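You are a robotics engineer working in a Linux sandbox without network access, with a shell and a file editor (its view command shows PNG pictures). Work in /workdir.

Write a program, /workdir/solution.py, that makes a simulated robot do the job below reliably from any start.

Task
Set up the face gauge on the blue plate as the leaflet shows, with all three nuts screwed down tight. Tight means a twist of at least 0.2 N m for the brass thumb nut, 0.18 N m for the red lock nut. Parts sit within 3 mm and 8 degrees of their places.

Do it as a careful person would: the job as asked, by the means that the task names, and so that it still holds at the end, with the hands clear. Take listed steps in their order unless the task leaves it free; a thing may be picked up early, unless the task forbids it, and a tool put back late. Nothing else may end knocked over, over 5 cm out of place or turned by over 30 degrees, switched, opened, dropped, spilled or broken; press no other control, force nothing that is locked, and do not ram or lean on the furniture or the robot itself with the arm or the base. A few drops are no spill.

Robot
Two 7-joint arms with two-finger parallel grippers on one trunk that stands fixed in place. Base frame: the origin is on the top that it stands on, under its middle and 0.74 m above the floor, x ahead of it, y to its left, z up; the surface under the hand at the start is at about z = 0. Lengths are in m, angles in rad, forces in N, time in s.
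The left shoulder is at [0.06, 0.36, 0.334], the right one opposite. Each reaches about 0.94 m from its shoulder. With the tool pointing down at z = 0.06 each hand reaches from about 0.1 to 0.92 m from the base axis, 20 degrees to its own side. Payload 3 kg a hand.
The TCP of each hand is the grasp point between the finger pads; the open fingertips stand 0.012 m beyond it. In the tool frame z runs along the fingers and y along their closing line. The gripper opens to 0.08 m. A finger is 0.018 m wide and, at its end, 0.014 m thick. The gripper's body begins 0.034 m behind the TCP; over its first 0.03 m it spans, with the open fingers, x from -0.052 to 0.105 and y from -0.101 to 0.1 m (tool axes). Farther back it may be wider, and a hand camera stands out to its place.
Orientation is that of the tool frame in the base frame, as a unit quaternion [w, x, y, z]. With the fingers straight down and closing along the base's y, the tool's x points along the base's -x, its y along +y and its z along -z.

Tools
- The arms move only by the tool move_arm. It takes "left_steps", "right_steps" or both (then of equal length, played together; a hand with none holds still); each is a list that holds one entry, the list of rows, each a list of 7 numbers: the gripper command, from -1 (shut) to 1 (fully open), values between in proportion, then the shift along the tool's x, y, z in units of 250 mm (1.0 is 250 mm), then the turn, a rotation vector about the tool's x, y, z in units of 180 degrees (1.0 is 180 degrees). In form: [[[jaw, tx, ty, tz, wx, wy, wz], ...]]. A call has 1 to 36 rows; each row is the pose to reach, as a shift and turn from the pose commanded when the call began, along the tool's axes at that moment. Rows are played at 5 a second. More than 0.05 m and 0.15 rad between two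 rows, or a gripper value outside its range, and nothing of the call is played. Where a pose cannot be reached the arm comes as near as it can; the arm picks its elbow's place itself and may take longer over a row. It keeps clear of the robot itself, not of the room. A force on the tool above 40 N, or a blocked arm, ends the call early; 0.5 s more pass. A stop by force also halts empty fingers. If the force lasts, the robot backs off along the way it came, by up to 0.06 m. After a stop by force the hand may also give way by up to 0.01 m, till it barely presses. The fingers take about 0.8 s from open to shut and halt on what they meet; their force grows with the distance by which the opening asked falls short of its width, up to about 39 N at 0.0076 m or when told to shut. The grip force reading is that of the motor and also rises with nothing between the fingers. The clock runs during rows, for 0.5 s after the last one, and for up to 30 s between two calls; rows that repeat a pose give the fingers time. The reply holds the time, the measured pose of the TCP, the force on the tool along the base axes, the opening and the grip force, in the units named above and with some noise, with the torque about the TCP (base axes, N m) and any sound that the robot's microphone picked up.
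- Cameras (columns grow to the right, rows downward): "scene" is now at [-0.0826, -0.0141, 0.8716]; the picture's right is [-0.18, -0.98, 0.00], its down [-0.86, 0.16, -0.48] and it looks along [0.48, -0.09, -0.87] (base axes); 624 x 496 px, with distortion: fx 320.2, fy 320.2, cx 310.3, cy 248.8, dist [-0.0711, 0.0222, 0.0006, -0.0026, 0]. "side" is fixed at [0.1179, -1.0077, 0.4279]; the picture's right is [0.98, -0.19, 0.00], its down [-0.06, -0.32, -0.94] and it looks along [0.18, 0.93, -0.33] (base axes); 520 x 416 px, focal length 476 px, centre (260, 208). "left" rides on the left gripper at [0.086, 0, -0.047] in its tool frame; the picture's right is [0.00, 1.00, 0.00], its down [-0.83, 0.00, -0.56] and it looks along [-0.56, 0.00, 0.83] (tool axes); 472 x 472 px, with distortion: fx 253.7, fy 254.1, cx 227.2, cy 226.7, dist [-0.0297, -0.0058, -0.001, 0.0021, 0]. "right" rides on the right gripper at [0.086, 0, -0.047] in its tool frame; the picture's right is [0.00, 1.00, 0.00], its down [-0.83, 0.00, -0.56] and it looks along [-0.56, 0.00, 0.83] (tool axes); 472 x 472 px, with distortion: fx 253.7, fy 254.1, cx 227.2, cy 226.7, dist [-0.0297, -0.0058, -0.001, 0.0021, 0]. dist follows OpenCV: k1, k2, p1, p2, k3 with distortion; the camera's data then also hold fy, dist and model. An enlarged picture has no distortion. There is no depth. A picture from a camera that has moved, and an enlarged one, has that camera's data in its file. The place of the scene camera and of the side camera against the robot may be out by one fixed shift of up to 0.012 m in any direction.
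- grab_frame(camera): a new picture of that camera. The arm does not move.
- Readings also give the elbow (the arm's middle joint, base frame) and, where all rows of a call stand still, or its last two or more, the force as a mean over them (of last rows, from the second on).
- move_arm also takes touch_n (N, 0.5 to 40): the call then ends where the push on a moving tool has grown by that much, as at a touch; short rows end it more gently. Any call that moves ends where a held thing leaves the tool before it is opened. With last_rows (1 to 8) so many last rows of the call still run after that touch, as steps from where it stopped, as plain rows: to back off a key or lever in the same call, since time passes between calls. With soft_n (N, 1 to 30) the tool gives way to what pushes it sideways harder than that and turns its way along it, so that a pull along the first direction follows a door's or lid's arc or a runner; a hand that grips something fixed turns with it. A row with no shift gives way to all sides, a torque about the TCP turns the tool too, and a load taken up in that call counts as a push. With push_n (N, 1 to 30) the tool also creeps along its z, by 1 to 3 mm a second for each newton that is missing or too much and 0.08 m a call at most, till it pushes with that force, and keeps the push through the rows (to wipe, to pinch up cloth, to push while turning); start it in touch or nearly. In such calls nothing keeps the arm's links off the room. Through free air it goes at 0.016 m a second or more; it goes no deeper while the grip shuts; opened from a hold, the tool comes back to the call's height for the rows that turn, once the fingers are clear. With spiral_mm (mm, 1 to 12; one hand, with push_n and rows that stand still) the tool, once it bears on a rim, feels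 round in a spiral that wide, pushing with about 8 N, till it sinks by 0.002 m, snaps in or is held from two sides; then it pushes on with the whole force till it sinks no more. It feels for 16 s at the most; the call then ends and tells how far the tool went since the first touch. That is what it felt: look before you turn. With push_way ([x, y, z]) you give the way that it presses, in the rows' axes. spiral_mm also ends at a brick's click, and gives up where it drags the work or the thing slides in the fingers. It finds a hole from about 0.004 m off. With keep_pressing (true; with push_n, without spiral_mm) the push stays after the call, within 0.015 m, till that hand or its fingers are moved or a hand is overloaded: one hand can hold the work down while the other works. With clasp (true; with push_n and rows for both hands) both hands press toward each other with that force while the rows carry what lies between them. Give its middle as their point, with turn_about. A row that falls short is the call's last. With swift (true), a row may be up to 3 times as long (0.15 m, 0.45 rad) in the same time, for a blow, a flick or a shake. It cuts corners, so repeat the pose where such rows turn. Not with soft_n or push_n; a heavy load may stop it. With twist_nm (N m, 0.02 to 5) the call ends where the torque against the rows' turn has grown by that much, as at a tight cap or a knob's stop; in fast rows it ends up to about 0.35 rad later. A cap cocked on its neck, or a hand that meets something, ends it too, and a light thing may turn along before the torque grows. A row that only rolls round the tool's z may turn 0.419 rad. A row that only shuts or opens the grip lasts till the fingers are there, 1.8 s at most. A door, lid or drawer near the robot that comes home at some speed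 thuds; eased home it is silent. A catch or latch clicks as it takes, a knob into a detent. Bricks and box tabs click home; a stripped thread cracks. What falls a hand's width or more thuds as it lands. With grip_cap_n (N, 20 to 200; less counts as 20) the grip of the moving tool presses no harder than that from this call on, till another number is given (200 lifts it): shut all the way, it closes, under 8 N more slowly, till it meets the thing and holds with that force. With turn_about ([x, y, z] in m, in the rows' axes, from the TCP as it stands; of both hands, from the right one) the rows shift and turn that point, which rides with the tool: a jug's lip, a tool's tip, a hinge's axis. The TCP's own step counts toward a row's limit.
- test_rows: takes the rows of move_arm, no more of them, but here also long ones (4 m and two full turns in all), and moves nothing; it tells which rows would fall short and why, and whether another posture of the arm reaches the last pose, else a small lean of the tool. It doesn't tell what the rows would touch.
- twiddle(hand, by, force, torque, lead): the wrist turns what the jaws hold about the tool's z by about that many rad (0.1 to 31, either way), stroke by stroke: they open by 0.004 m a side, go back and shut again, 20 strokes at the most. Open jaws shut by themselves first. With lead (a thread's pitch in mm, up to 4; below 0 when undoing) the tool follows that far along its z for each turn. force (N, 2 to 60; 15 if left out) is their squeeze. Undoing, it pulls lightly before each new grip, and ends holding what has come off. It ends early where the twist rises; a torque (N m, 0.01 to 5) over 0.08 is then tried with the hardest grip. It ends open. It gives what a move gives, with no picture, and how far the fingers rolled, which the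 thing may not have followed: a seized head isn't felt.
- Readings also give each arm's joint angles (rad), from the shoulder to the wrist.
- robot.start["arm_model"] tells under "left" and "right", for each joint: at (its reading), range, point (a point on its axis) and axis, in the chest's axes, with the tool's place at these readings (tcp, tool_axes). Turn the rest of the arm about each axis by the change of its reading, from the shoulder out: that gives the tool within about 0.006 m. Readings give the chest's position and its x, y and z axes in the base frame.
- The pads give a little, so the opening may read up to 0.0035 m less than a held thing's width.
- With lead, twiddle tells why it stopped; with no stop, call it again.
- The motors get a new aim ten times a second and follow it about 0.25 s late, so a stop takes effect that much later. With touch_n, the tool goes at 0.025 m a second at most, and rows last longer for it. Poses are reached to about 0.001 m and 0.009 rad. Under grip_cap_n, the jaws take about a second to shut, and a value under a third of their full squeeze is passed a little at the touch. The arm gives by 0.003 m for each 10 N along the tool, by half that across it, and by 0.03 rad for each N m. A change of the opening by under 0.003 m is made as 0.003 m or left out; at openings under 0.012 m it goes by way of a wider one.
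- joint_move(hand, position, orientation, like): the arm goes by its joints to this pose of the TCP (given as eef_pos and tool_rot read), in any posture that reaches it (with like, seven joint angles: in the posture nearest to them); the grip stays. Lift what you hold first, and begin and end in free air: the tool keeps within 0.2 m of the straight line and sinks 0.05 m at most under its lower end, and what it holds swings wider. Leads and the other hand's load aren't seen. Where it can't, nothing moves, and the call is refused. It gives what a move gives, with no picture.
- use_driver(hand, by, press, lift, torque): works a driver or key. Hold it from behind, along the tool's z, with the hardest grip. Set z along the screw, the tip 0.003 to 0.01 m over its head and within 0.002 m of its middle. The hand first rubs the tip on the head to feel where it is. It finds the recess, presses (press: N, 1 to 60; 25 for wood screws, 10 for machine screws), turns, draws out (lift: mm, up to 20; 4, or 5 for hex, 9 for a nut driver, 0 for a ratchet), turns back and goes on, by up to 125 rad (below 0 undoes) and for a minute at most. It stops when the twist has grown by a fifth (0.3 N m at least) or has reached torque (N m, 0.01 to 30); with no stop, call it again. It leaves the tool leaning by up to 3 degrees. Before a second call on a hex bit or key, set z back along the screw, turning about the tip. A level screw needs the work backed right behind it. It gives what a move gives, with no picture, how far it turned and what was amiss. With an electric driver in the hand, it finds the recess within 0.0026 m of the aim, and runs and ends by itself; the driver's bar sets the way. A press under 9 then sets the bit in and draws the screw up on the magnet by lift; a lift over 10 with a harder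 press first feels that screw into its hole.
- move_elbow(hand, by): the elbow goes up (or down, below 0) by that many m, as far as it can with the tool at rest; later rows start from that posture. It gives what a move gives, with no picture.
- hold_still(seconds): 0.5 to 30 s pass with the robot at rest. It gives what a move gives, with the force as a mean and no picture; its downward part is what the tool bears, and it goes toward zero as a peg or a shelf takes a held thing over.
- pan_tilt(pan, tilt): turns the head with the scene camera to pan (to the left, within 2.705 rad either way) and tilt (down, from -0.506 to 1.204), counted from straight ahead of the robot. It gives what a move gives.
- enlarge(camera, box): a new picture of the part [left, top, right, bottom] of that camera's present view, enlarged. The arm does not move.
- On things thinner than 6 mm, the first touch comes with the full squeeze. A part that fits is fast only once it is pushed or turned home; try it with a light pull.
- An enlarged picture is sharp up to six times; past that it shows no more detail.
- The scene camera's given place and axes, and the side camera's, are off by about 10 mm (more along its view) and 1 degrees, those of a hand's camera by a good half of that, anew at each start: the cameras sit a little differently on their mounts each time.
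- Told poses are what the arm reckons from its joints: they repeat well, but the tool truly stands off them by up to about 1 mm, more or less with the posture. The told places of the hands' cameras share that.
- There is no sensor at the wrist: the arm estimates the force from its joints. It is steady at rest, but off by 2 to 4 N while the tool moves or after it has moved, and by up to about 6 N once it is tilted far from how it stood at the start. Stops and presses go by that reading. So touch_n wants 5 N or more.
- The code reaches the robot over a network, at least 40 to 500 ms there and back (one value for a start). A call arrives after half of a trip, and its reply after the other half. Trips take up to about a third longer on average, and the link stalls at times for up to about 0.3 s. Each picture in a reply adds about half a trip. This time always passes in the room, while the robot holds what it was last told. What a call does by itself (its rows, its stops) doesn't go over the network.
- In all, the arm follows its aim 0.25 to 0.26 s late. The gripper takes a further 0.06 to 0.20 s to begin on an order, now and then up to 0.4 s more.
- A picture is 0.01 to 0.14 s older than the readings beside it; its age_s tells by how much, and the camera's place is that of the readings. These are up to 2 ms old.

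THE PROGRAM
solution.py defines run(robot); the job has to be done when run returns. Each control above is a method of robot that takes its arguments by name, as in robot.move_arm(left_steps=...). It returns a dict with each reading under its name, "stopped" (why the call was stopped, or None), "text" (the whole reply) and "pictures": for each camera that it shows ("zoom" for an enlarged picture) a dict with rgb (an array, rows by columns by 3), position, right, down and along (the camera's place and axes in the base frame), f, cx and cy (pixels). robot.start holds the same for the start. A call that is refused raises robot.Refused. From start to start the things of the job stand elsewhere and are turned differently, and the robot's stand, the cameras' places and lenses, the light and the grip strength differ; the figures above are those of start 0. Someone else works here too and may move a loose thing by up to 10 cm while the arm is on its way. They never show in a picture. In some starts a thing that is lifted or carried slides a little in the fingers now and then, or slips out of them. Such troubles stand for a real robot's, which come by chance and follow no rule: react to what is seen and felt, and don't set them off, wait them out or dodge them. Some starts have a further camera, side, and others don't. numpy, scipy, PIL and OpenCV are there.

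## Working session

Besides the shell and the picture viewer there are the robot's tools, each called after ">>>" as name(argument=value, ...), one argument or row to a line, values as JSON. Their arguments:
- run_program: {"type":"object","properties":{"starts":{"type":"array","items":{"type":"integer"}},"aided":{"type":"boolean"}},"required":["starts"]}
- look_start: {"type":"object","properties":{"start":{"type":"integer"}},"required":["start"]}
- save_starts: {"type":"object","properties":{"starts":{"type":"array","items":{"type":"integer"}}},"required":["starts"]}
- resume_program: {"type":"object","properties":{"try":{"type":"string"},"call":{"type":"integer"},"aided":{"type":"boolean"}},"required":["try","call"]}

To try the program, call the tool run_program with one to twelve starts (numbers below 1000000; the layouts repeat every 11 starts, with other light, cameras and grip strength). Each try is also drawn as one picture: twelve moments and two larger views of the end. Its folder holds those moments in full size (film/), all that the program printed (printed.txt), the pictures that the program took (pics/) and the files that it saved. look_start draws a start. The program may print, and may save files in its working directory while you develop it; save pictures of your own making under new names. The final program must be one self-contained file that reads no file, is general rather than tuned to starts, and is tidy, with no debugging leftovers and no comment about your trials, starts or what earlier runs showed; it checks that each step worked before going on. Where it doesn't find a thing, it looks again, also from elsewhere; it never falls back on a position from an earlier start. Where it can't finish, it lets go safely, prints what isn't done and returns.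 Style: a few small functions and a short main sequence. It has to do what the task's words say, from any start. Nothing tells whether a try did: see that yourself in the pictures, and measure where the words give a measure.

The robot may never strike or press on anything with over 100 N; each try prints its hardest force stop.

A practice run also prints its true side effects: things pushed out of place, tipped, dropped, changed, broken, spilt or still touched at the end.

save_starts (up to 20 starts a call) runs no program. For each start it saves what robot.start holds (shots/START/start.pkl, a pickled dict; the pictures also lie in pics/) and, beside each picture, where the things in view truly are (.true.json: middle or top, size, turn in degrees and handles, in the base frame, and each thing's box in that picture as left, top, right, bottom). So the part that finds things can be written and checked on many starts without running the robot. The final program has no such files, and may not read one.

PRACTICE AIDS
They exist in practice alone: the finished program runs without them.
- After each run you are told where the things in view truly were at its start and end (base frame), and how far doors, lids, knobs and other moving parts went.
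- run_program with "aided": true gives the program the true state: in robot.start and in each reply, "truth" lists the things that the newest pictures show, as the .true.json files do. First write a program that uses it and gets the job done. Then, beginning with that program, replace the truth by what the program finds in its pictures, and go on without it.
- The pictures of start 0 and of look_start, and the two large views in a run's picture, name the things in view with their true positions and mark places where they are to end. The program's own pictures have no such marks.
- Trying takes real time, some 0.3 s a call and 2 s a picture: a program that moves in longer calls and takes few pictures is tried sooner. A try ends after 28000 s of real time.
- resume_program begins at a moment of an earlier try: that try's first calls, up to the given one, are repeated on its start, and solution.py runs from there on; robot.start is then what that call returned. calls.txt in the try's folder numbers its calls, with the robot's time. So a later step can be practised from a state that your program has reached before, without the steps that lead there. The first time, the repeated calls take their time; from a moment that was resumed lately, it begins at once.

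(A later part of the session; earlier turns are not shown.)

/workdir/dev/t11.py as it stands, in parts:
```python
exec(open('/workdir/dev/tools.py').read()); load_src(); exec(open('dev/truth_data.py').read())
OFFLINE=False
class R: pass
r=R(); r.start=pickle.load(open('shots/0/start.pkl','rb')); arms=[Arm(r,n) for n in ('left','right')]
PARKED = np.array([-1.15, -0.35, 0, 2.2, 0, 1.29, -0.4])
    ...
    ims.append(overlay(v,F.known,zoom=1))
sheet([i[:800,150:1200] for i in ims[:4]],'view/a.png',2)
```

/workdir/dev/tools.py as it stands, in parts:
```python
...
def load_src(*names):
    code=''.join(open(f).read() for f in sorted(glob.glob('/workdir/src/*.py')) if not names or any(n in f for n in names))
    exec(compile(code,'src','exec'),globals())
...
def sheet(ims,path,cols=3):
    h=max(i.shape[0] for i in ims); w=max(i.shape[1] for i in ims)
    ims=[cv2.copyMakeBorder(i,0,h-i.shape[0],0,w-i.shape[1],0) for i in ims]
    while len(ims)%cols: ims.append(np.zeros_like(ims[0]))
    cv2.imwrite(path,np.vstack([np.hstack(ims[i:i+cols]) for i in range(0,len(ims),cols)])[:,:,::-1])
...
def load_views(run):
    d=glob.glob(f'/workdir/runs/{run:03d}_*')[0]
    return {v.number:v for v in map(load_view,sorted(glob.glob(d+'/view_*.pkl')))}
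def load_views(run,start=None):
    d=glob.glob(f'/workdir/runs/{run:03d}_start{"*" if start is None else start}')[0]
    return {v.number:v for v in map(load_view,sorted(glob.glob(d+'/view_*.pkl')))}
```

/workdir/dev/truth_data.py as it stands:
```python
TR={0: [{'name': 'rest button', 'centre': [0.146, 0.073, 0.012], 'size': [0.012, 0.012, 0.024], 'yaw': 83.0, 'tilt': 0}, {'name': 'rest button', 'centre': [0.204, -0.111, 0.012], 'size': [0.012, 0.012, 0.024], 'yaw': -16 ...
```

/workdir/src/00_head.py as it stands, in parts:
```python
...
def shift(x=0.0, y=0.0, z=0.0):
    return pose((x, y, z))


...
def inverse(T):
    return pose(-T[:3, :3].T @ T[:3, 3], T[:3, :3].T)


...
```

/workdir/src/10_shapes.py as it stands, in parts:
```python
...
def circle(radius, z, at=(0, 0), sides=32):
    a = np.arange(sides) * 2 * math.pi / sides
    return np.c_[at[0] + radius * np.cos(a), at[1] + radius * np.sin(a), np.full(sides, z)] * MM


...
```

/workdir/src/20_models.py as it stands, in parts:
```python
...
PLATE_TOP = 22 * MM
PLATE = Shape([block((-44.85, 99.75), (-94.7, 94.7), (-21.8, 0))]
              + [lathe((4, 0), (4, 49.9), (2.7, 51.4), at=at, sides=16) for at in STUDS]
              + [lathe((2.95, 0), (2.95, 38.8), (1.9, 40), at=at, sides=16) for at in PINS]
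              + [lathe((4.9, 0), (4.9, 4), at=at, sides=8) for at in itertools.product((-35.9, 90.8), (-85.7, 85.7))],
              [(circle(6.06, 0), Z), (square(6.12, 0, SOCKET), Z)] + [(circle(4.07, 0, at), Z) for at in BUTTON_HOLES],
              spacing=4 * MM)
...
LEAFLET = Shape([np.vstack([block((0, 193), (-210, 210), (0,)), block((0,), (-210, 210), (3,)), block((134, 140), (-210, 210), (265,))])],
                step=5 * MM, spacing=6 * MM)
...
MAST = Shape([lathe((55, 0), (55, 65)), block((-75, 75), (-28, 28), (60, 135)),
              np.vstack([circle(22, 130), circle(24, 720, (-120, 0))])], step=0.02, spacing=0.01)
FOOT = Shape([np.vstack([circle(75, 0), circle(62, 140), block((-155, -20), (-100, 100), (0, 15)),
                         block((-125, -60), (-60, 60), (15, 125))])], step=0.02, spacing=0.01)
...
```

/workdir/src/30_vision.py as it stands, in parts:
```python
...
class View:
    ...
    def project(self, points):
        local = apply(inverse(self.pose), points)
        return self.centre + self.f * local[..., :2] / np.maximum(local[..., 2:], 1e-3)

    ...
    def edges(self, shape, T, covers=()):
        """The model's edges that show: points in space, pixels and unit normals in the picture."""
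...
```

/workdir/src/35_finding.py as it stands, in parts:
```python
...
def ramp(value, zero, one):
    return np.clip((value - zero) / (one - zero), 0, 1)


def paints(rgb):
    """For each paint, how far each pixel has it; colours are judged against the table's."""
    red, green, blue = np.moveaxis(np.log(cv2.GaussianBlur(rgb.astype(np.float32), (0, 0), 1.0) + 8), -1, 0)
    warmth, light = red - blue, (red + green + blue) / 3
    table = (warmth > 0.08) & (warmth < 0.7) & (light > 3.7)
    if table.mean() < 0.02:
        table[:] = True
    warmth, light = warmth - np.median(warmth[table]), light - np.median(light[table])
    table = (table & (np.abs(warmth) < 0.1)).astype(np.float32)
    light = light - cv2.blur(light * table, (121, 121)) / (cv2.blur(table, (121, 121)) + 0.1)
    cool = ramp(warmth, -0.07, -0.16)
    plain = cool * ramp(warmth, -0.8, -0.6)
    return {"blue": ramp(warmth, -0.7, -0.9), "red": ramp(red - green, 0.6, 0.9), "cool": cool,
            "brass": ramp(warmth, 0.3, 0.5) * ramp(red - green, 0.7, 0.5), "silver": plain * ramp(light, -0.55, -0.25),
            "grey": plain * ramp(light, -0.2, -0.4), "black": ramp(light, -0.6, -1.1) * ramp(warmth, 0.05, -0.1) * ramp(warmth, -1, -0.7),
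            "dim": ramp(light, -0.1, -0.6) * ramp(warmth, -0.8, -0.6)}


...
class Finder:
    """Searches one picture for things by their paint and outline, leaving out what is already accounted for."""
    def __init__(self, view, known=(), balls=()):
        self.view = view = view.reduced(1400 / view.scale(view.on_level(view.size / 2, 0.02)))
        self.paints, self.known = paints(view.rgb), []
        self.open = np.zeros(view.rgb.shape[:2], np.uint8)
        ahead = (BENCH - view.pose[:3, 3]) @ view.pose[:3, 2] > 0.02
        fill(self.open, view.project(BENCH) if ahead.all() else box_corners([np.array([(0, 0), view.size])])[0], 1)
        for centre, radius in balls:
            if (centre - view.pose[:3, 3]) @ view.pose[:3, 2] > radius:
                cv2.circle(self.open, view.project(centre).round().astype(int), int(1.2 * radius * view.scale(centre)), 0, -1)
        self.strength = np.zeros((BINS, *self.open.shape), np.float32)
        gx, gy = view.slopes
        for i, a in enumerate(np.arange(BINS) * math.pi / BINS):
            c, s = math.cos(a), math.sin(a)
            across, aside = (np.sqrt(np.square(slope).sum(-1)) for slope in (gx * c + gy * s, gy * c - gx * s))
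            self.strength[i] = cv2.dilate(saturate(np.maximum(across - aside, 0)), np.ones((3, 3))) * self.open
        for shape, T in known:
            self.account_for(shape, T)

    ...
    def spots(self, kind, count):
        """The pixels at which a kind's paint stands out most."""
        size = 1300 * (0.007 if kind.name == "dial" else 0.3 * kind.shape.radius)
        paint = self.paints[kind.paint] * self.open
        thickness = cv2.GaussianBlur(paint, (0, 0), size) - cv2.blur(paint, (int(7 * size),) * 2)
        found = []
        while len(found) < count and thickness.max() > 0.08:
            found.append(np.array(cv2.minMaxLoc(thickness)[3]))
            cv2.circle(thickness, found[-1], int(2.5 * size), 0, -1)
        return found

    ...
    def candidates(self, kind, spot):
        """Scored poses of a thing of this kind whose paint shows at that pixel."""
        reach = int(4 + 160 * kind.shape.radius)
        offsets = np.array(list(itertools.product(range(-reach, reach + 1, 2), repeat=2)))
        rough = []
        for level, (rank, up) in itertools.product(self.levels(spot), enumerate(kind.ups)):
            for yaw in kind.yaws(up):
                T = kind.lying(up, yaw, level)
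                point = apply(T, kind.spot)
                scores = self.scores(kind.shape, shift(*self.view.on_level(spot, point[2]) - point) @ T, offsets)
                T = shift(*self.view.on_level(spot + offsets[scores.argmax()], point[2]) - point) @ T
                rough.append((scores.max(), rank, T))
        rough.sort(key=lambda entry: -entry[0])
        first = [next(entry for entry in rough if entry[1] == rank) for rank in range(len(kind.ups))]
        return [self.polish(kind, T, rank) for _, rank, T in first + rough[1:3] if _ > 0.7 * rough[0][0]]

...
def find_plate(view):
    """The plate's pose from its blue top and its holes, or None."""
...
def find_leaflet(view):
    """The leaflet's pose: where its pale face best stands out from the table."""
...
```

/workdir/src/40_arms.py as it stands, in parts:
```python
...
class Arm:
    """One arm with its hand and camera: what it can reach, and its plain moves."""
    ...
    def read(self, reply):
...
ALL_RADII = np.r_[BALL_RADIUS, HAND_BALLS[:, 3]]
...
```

View /workdir/start0/pics/000_scene.png

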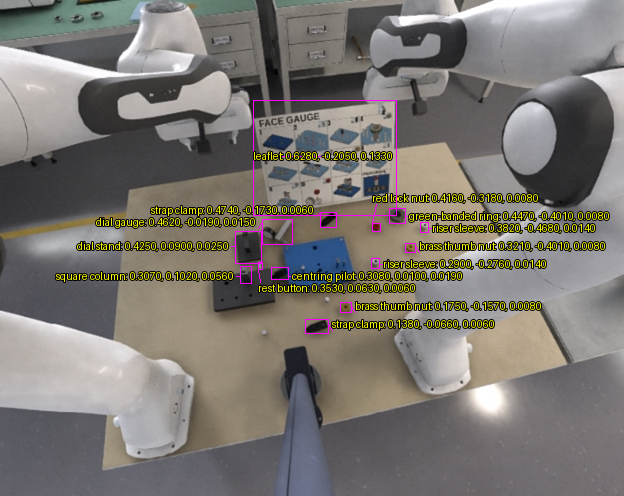

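```bash
cd /workdir && cat > dev/t12.py <<'EOF'
exec(open('/workdir/dev/tools.py').read()); load_src()
v=load_views(9,int(sys.argv[1]))[1]
F=Finder(v)
print(F.view.size, v.size)
P=F.paints
ims=[F.view.rgb]+[np.repeat((P[k]*255).astype(np.uint8)[...,None],3,2) for k in sys.argv[2:]]
sheet(ims,'view/a.png',2)
EOF
python dev/t12.py 110 grey silver black
```

```text
[1493 1022] [1493 1022]
```

View /workdir/view/a.png

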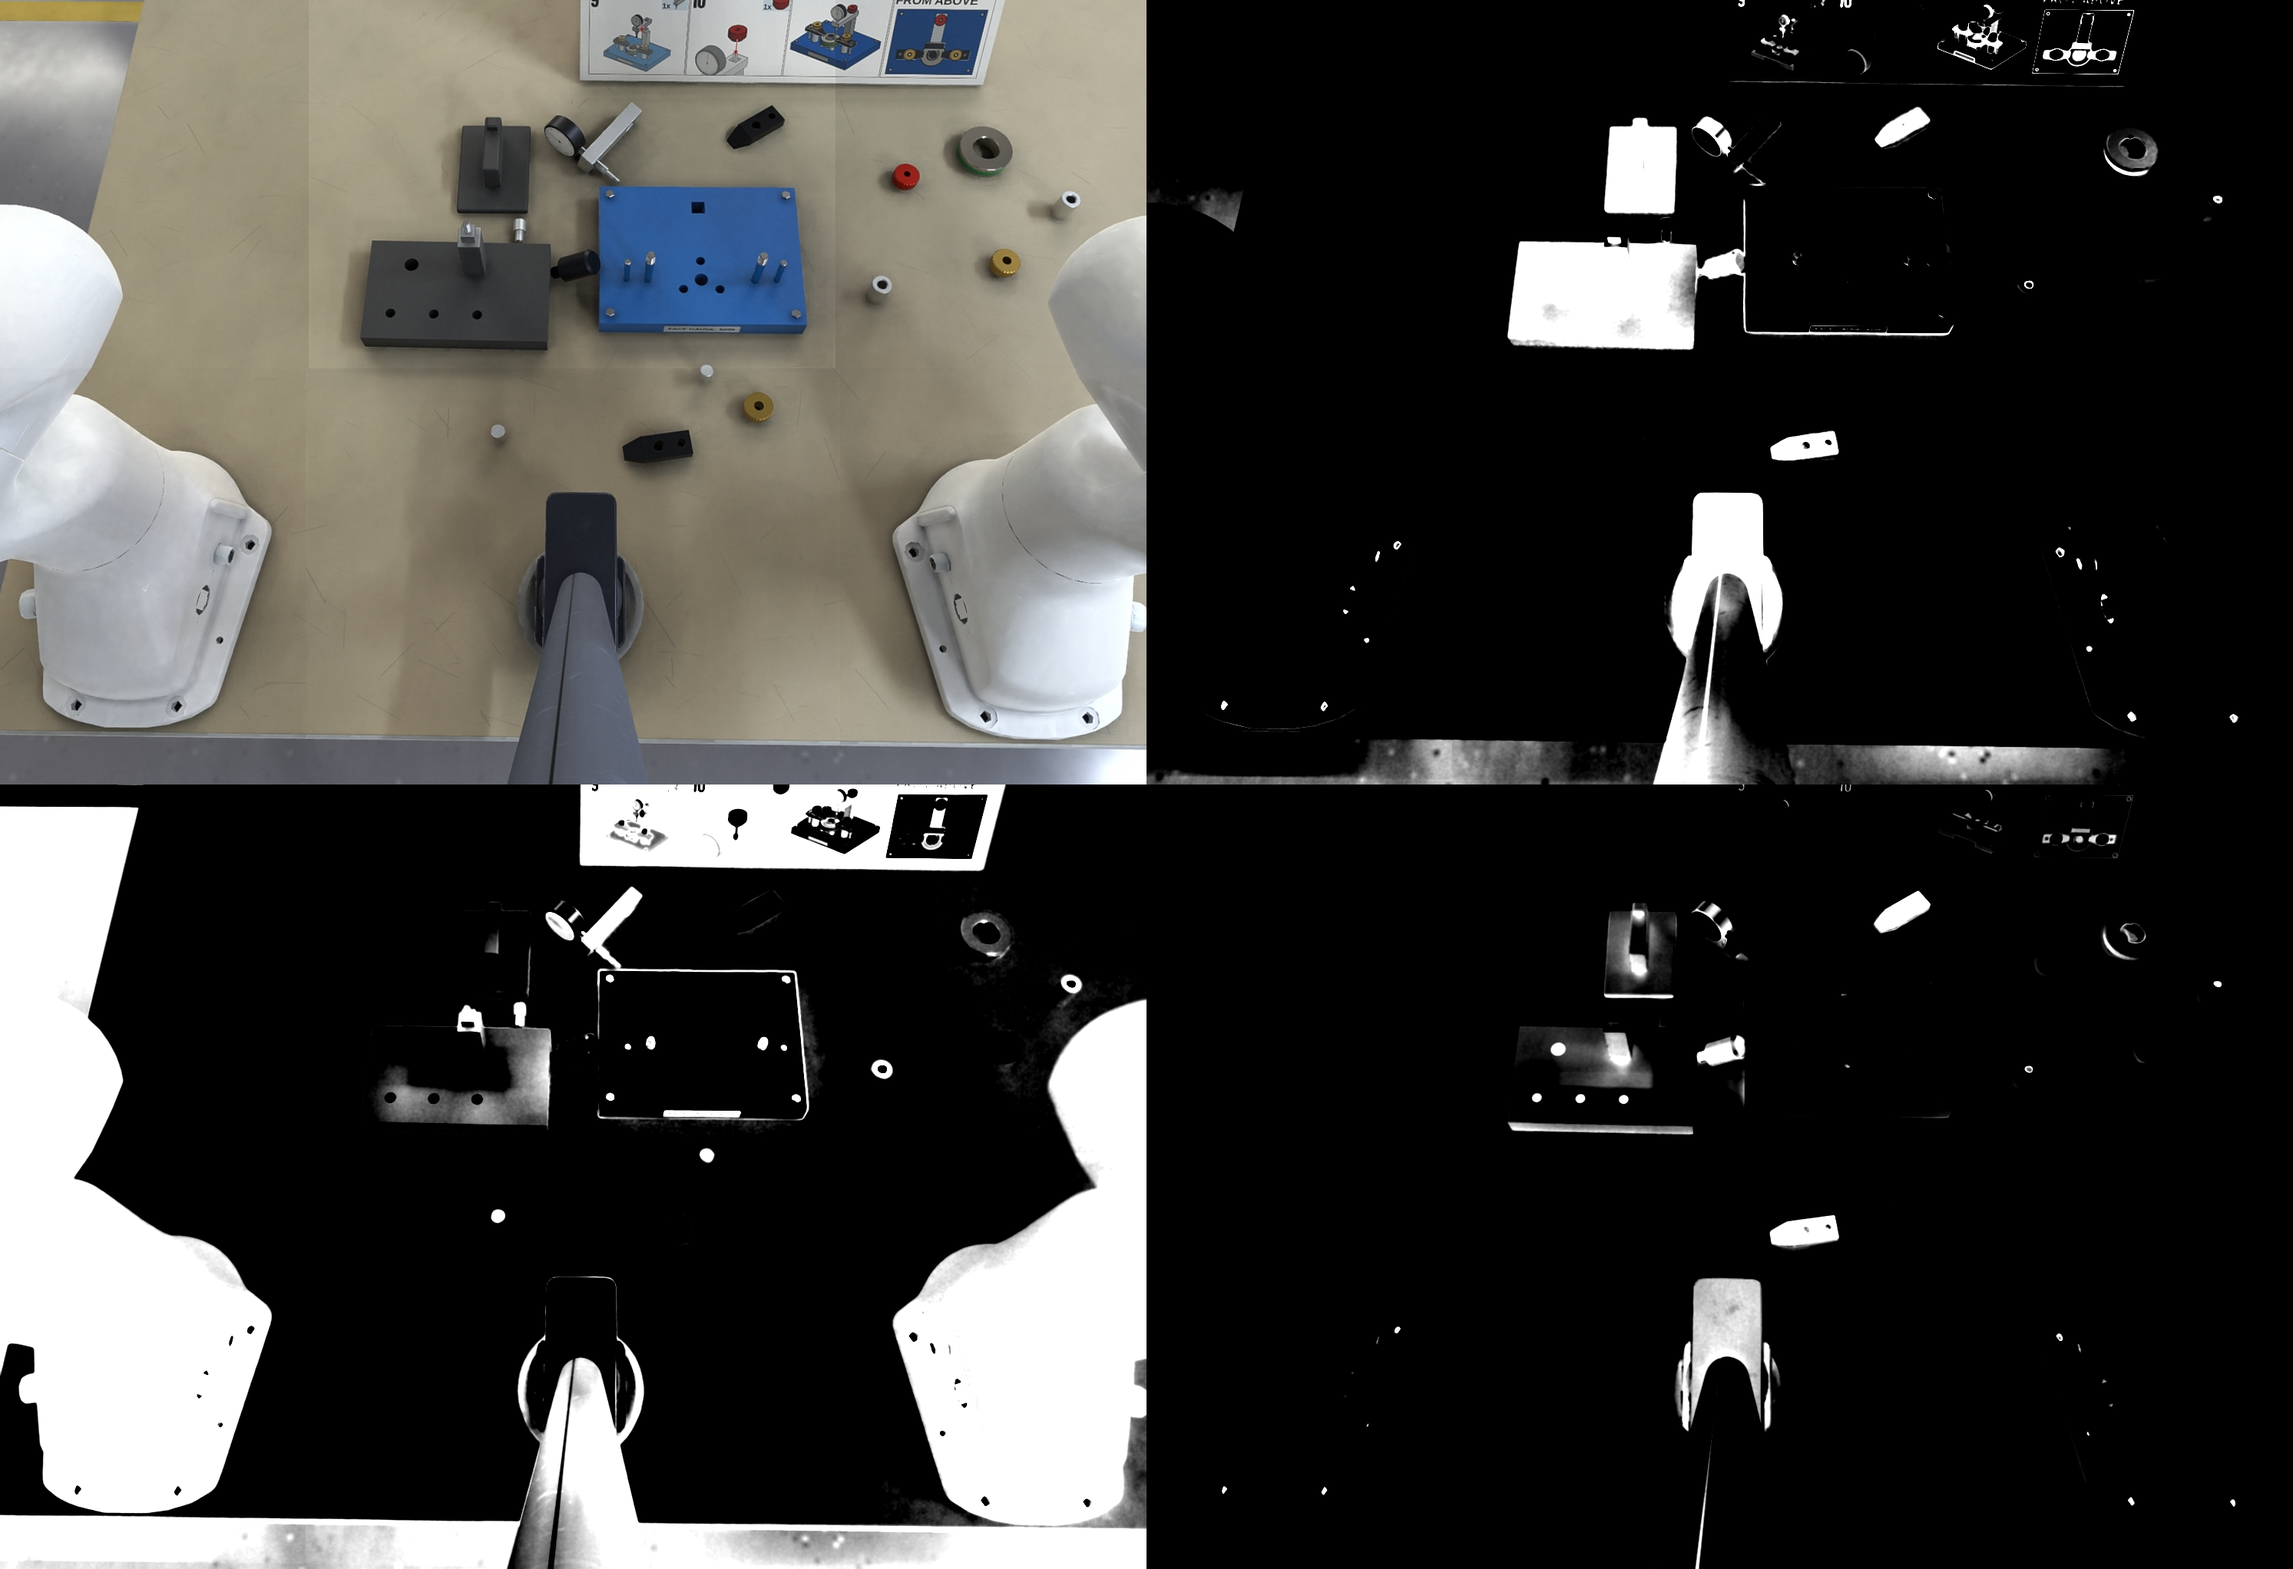

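```bash
cd /workdir && cat > dev/t13.py <<'EOF'
exec(open('/workdir/dev/tools.py').read()); load_src(); exec(open('dev/truth_data.py').read())
OFFLINE=False
class R: pass
r=R(); r.start=pickle.load(open('shots/0/start.pkl','rb')); arms=[Arm(r,n) for n in ('left','right')]
PARKED = np.array([-1.15, -0.35, 0, 2.2, 0, 1.29, -0.4])
balls=[b for a in arms for b in zip(a.balls(PARKED)[0],ALL_RADII)]
n=int(sys.argv[1]); v=load_views(9,n)[1]
T=find_plate(v); st=[t for t in TR[n%11] if t['name']=='dial stand'][0]['centre']; P=shift(st[0]-.13,st[1]-.2,PLATE_TOP); v.pose=P@inverse(T)@v.pose
Lf=find_leaflet(v)
known=[(MAST,np.eye(4))]+[(FOOT,a.foot) for a in arms]+[(PLATE,P),(LEAFLET,Lf)]
F=Finder(v,known,balls); kind=KINDS[sys.argv[2]]
im=F.view.rgb.copy(); im[F.open==0]//=2
for s in F.spots(kind,int(sys.argv[3])):
    c=F.candidates(kind,s); print(s,[round(x[0],2) for x in c]); cv2.circle(im,s,4,(255,0,0),-1)
    for u in F.view.edges(kind.shape,max(c,key=lambda e:e[0])[1])[1]: im[int(u[1]),int(u[0])]=(0,255,0)
cv2.imwrite('view/a.png',im[:800,:,::-1])
EOF
python dev/t13.py 110 rack 3; cp view/a.png view/b.png; python dev/t13.py 111 sleeve 8
```

```text
[542 389] [np.float64(0.44), np.float64(0.45), np.float64(0.4)]
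[638 390] [np.float64(0.51), np.float64(0.38), np.float64(0.44)]
[643 203] [np.float64(0.29), np.float64(0.26), np.float64(0.26)]
[507 498] [np.float64(0.52), np.float64(0.49), np.float64(0.49), np.float64(0.46)]
[623 182] [np.float64(0.47), np.float64(0.47), np.float64(0.51), np.float64(0.42)]
[685 187] [np.float64(0.43), np.float64(0.5), np.float64(0.43), np.float64(0.29)]
[378 313] [np.float64(0.6), np.float64(0.47), np.float64(0.47), np.float64(0.44)]
[649 183] [np.float64(0.39), np.float64(0.45), np.float64(0.31)]
[664 185] [np.float64(0.28), np.float64(0.31), np.float64(0.31), np.float64(0.32)]
[1099  806] [np.float64(0.77), np.float64(0.35)]
[977 806] [np.float64(0.83), np.float64(0.53)]
```

View /workdir/view/a.png

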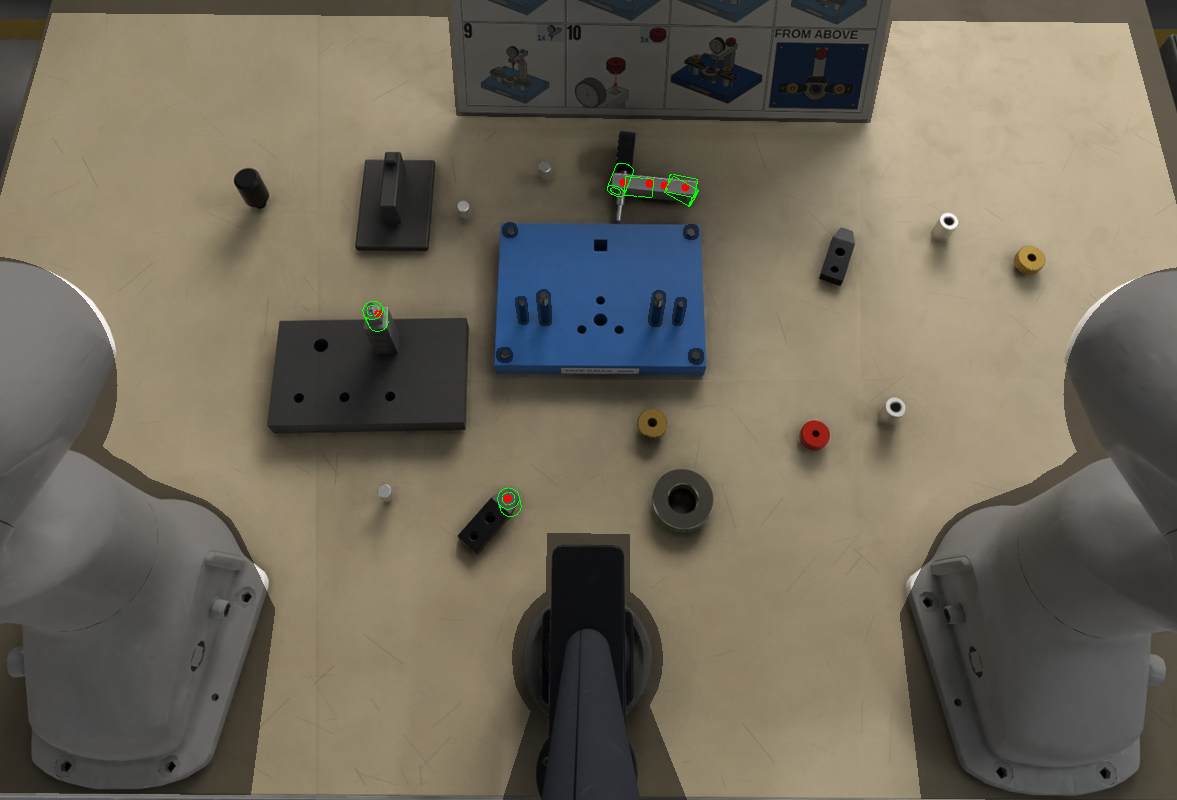

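```bash
cd /workdir && python - <<'EOF'
import re
p='src/35_finding.py'; s=open(p).read()
s=s.replace('''"silver": plain * ramp(light, -0.55, -0.25),
''','''
            "silver": np.maximum(plain * ramp(light, -0.55, -0.25), ramp(light, 0.08, 0.22) * ramp(warmth, 0.2, 0.05)),
''').replace('''ramp(red - green, 0.7, 0.5), 
''','''ramp(red - green, 0.7, 0.5),
''')
s=s.replace('''        size = 1300 * (0.007 if kind.name == "dial" else 0.3 * kind.shape.radius)
''','''        size = 1300 * {"dial": 0.007, "rack": 0.045}.get(kind.name, 0.3 * kind.shape.radius)
''')
s=s.replace("reach = int(4 + 160 * kind.shape.radius)","reach = 2 * int(2.5 + (130 if kind.paint == \"grey\" else 80) * kind.shape.radius)")
s=s.replace('''        for centre, radius in balls:
''','''        self.open[:3] = self.open[-3:] = self.open[:, :3] = self.open[:, -3:] = 0
        for centre, radius in balls:
''')
open(p,'w').write(s)
EOF
(python dev/t11.py 9 110 111 112 113 114 115 > /tmp/o1 2>&1 &  sed 's#view/a.png#view/b.png#' dev/t11.py > /tmp/t11b.py; python /tmp/t11b.py 9 116 117 118 119 120 > /tmp/o2 2>&1; wait); cat /tmp/o1 /tmp/o2 | sed 's/np.float64//g'
```

```text
110 32 s P [ 0.295 -0.11 ] leaf [-0.001  0.001] col 0.68 [[0.89], [0.76], [0.8], [0.78], [0.84, 0.86], [0.78], [0.85], [0.82, 0.82], [0.6, 0.53], [0.8, 0.63, 0.57]] [('rest button', [0.146, 0.073, 0.012], [0.15, 0.074, 0.012], 16, 0), ('rest button', [0.353, 0.063, 0.006], [0.352, 0.061, 0.012], 0, 90), ('riser sleeve', [0.29, -0.276, 0.014], [0.263, -0.134, 0.009], 90, 0), ('riser sleeve', [0.382, -0.468, 0.014], [0.263, -0.134, 0.009], 90, 0)]
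111 24 s P [ 0.295 -0.01 ] leaf [0.002 0.   ] col 0.67 [[0.9], [0.74], [0.76], [0.78], [0.91, 0.8], [0.82], [0.86], [0.84, 0.81], [0.77, 0.68], [0.65, 0.64, 0.62]] [('rest button', [0.457, 0.045, 0.012], [0.412, 0.121, 0.012], 0, 0)]
112 29 s P [0.295 0.09 ] leaf [0.005 0.006] col 0.69 [[0.89], [0.75], [0.82], [], [0.91, 0.88], [0.85], [0.83], [0.82, 0.78], [0.69, 0.76], [0.73, 0.67, 0.65]] [('green-banded ring', 'missing'), ('riser sleeve', [0.14, 0.12, 0.014], [-0.114, -0.31, 0.009], 90, 0), ('riser sleeve', [0.059, -0.189, 0.014], [-0.114, -0.31, 0.009], 90, 0)]
113 23 s P [0.245 0.04 ] leaf [0.009 0.008] col 0.67 [[0.84], [0.75], [0.77], [0.78], [0.79, 0.78], [0.77], [0.81], [0.83, 0.81], [0.72, 0.68], [0.68, 0.64, 0.68]] [('rest button', [0.128, 0.251, 0.012], [0.129, 0.251, 0.012], 9, 0), ('rest button', [0.398, -0.041, 0.012], [0.175, 0.032, 0.006], 90, 0)]
114 21 s P [ 0.295 -0.01 ] leaf [0.005 0.006] col 0.65 [[0.9], [0.75], [0.72], [0.75], [0.86, 0.81], [0.82], [0.84], [0.8, 0.78], [0.73, 0.72], [0.82, 0.63, 0.67]] [('riser sleeve', [0.184, -0.266, 0.014], [-0.113, -0.321, 0.009], 90, 0), ('riser sleeve', [0.266, -0.114, 0.014], [-0.113, -0.092, 0.009], 90, 0)]
115 24 s P [ 0.295 -0.06 ] leaf [ 0.002 -0.   ] col 0.63 [[0.87], [0.75], [0.75], [0.77], [0.84, 0.82], [], [0.8], [0.82, 0.81], [0.74, 0.71], [0.77, 0.6, 0.59]] [('centring pilot', 'missing'), ('riser sleeve', [0.425, -0.118, 0.014], [-0.114, 0.07, 0.009], 90, 0), ('riser sleeve', [0.201, -0.167, 0.014], [-0.114, 0.07, 0.009], 90, 0)]
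116 30 s P [0.295 0.09 ] leaf [0.01  0.006] col 0.73 [[0.9], [0.77], [0.81], [0.75], [0.88, 0.86], [0.84], [0.81], [0.8, 0.78], [0.71, 0.65], [0.73, 0.7, 0.61]] [('riser sleeve', [0.435, -0.237, 0.014], [0.236, -0.045, 0.014], 0, 0)]
117 23 s P [0.245 0.04 ] leaf [ 0.009 -0.   ] col 0.7 [[0.87], [0.73], [0.75], [], [0.91, 0.8], [0.84], [0.86], [0.83, 0.81], [0.68, 0.61], [0.78, 0.76, 0.79]] [('rest button', [0.119, 0.032, 0.012], [0.122, 0.033, 0.012], 15, 0), ('green-banded ring', 'missing')]
118 22 s P [ 0.295 -0.06 ] leaf [0.002 0.001] col 0.69 [[0.89], [0.74], [0.76], [0.7], [0.89, 0.87], [0.82], [0.85], [0.81, 0.81], [0.68, 0.61], [0.77, 0.82, 0.65]] [('rest button', [0.142, -0.058, 0.012], [0.145, -0.058, 0.012], 13, 0)]
119 21 s P [0.245 0.04 ] leaf [0.003 0.   ] col 0.62 [[0.85], [0.71], [0.79], [], [0.84, 0.8], [0.78], [0.81], [0.79, 0.77], [0.7, 0.69], [0.73, 0.73, 0.7]] [('green-banded ring', 'missing')]
120 24 s P [ 0.295 -0.01 ] leaf [ 0.002 -0.   ] col 0.66 [[0.87], [0.7], [0.77], [0.77], [0.81, 0.8], [0.69], [0.82], [0.8, 0.8], [0.78, 0.69], [0.68, 0.65, 0.69]] [('rest button', [0.162, 0.204, 0.012], [0.163, 0.205, 0.012], 9, 0)]
```

```bash
cd /workdir && cat > dev/t14.py <<'EOF'
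exec(open('/workdir/dev/tools.py').read()); load_src(); exec(open('dev/truth_data.py').read())
OFFLINE=False
class R: pass
r=R(); r.start=pickle.load(open('shots/0/start.pkl','rb')); arms=[Arm(r,n) for n in ('left','right')]
PARKED = np.array([-1.15, -0.35, 0, 2.2, 0, 1.29, -0.4])
balls=[b for a in arms for b in zip(a.balls(PARKED)[0],ALL_RADII)]
ims=[]
for n,name,k in [(112,'ring',0),(117,'ring',0),(119,'ring',0),(115,'pilot',0),(110,'sleeve',0),(110,'sleeve',1),(110,'button',2),(111,'button',9),(113,'button',9),(116,'sleeve',9)]:
    v=load_views(9,n)[1]
    T=find_plate(v); st=[t for t in TR[n%11] if t['name']=='dial stand'][0]['centre']; P=shift(st[0]-.13,st[1]-.2,PLATE_TOP); v.pose=P@inverse(T)@v.pose
    F=Finder(v,[(MAST,np.eye(4))]+[(FOOT,a.foot) for a in arms]+[(PLATE,P)],balls)
    c=[t['centre'] for t in TR[n%11] if name in t['name'] and not (name=='ring' and 'pilot' in t['name'])]
    c=c[k] if k<9 else {111:[0.457,0.045,0.012],113:[0.398,-0.041,0.012],116:[0.435,-0.237,0.014]}[n]
    u=F.view.project(np.array(c)).astype(int); im=F.view.rgb.copy(); im[F.open==0]=im[F.open==0]*0.75
    pt=np.repeat((F.paints[KINDS[name].paint]*255).astype(np.uint8)[...,None],3,2)
    ims.append(cv2.resize(np.vstack([x[max(0,u[1]-45):u[1]+45,u[0]-45:u[0]+45] for x in (im,pt)]),None,fx=2.5,fy=2.5))
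sheet(ims,'view/a.png',5)
EOF
python dev/t14.py
```

```text
(no output)
```

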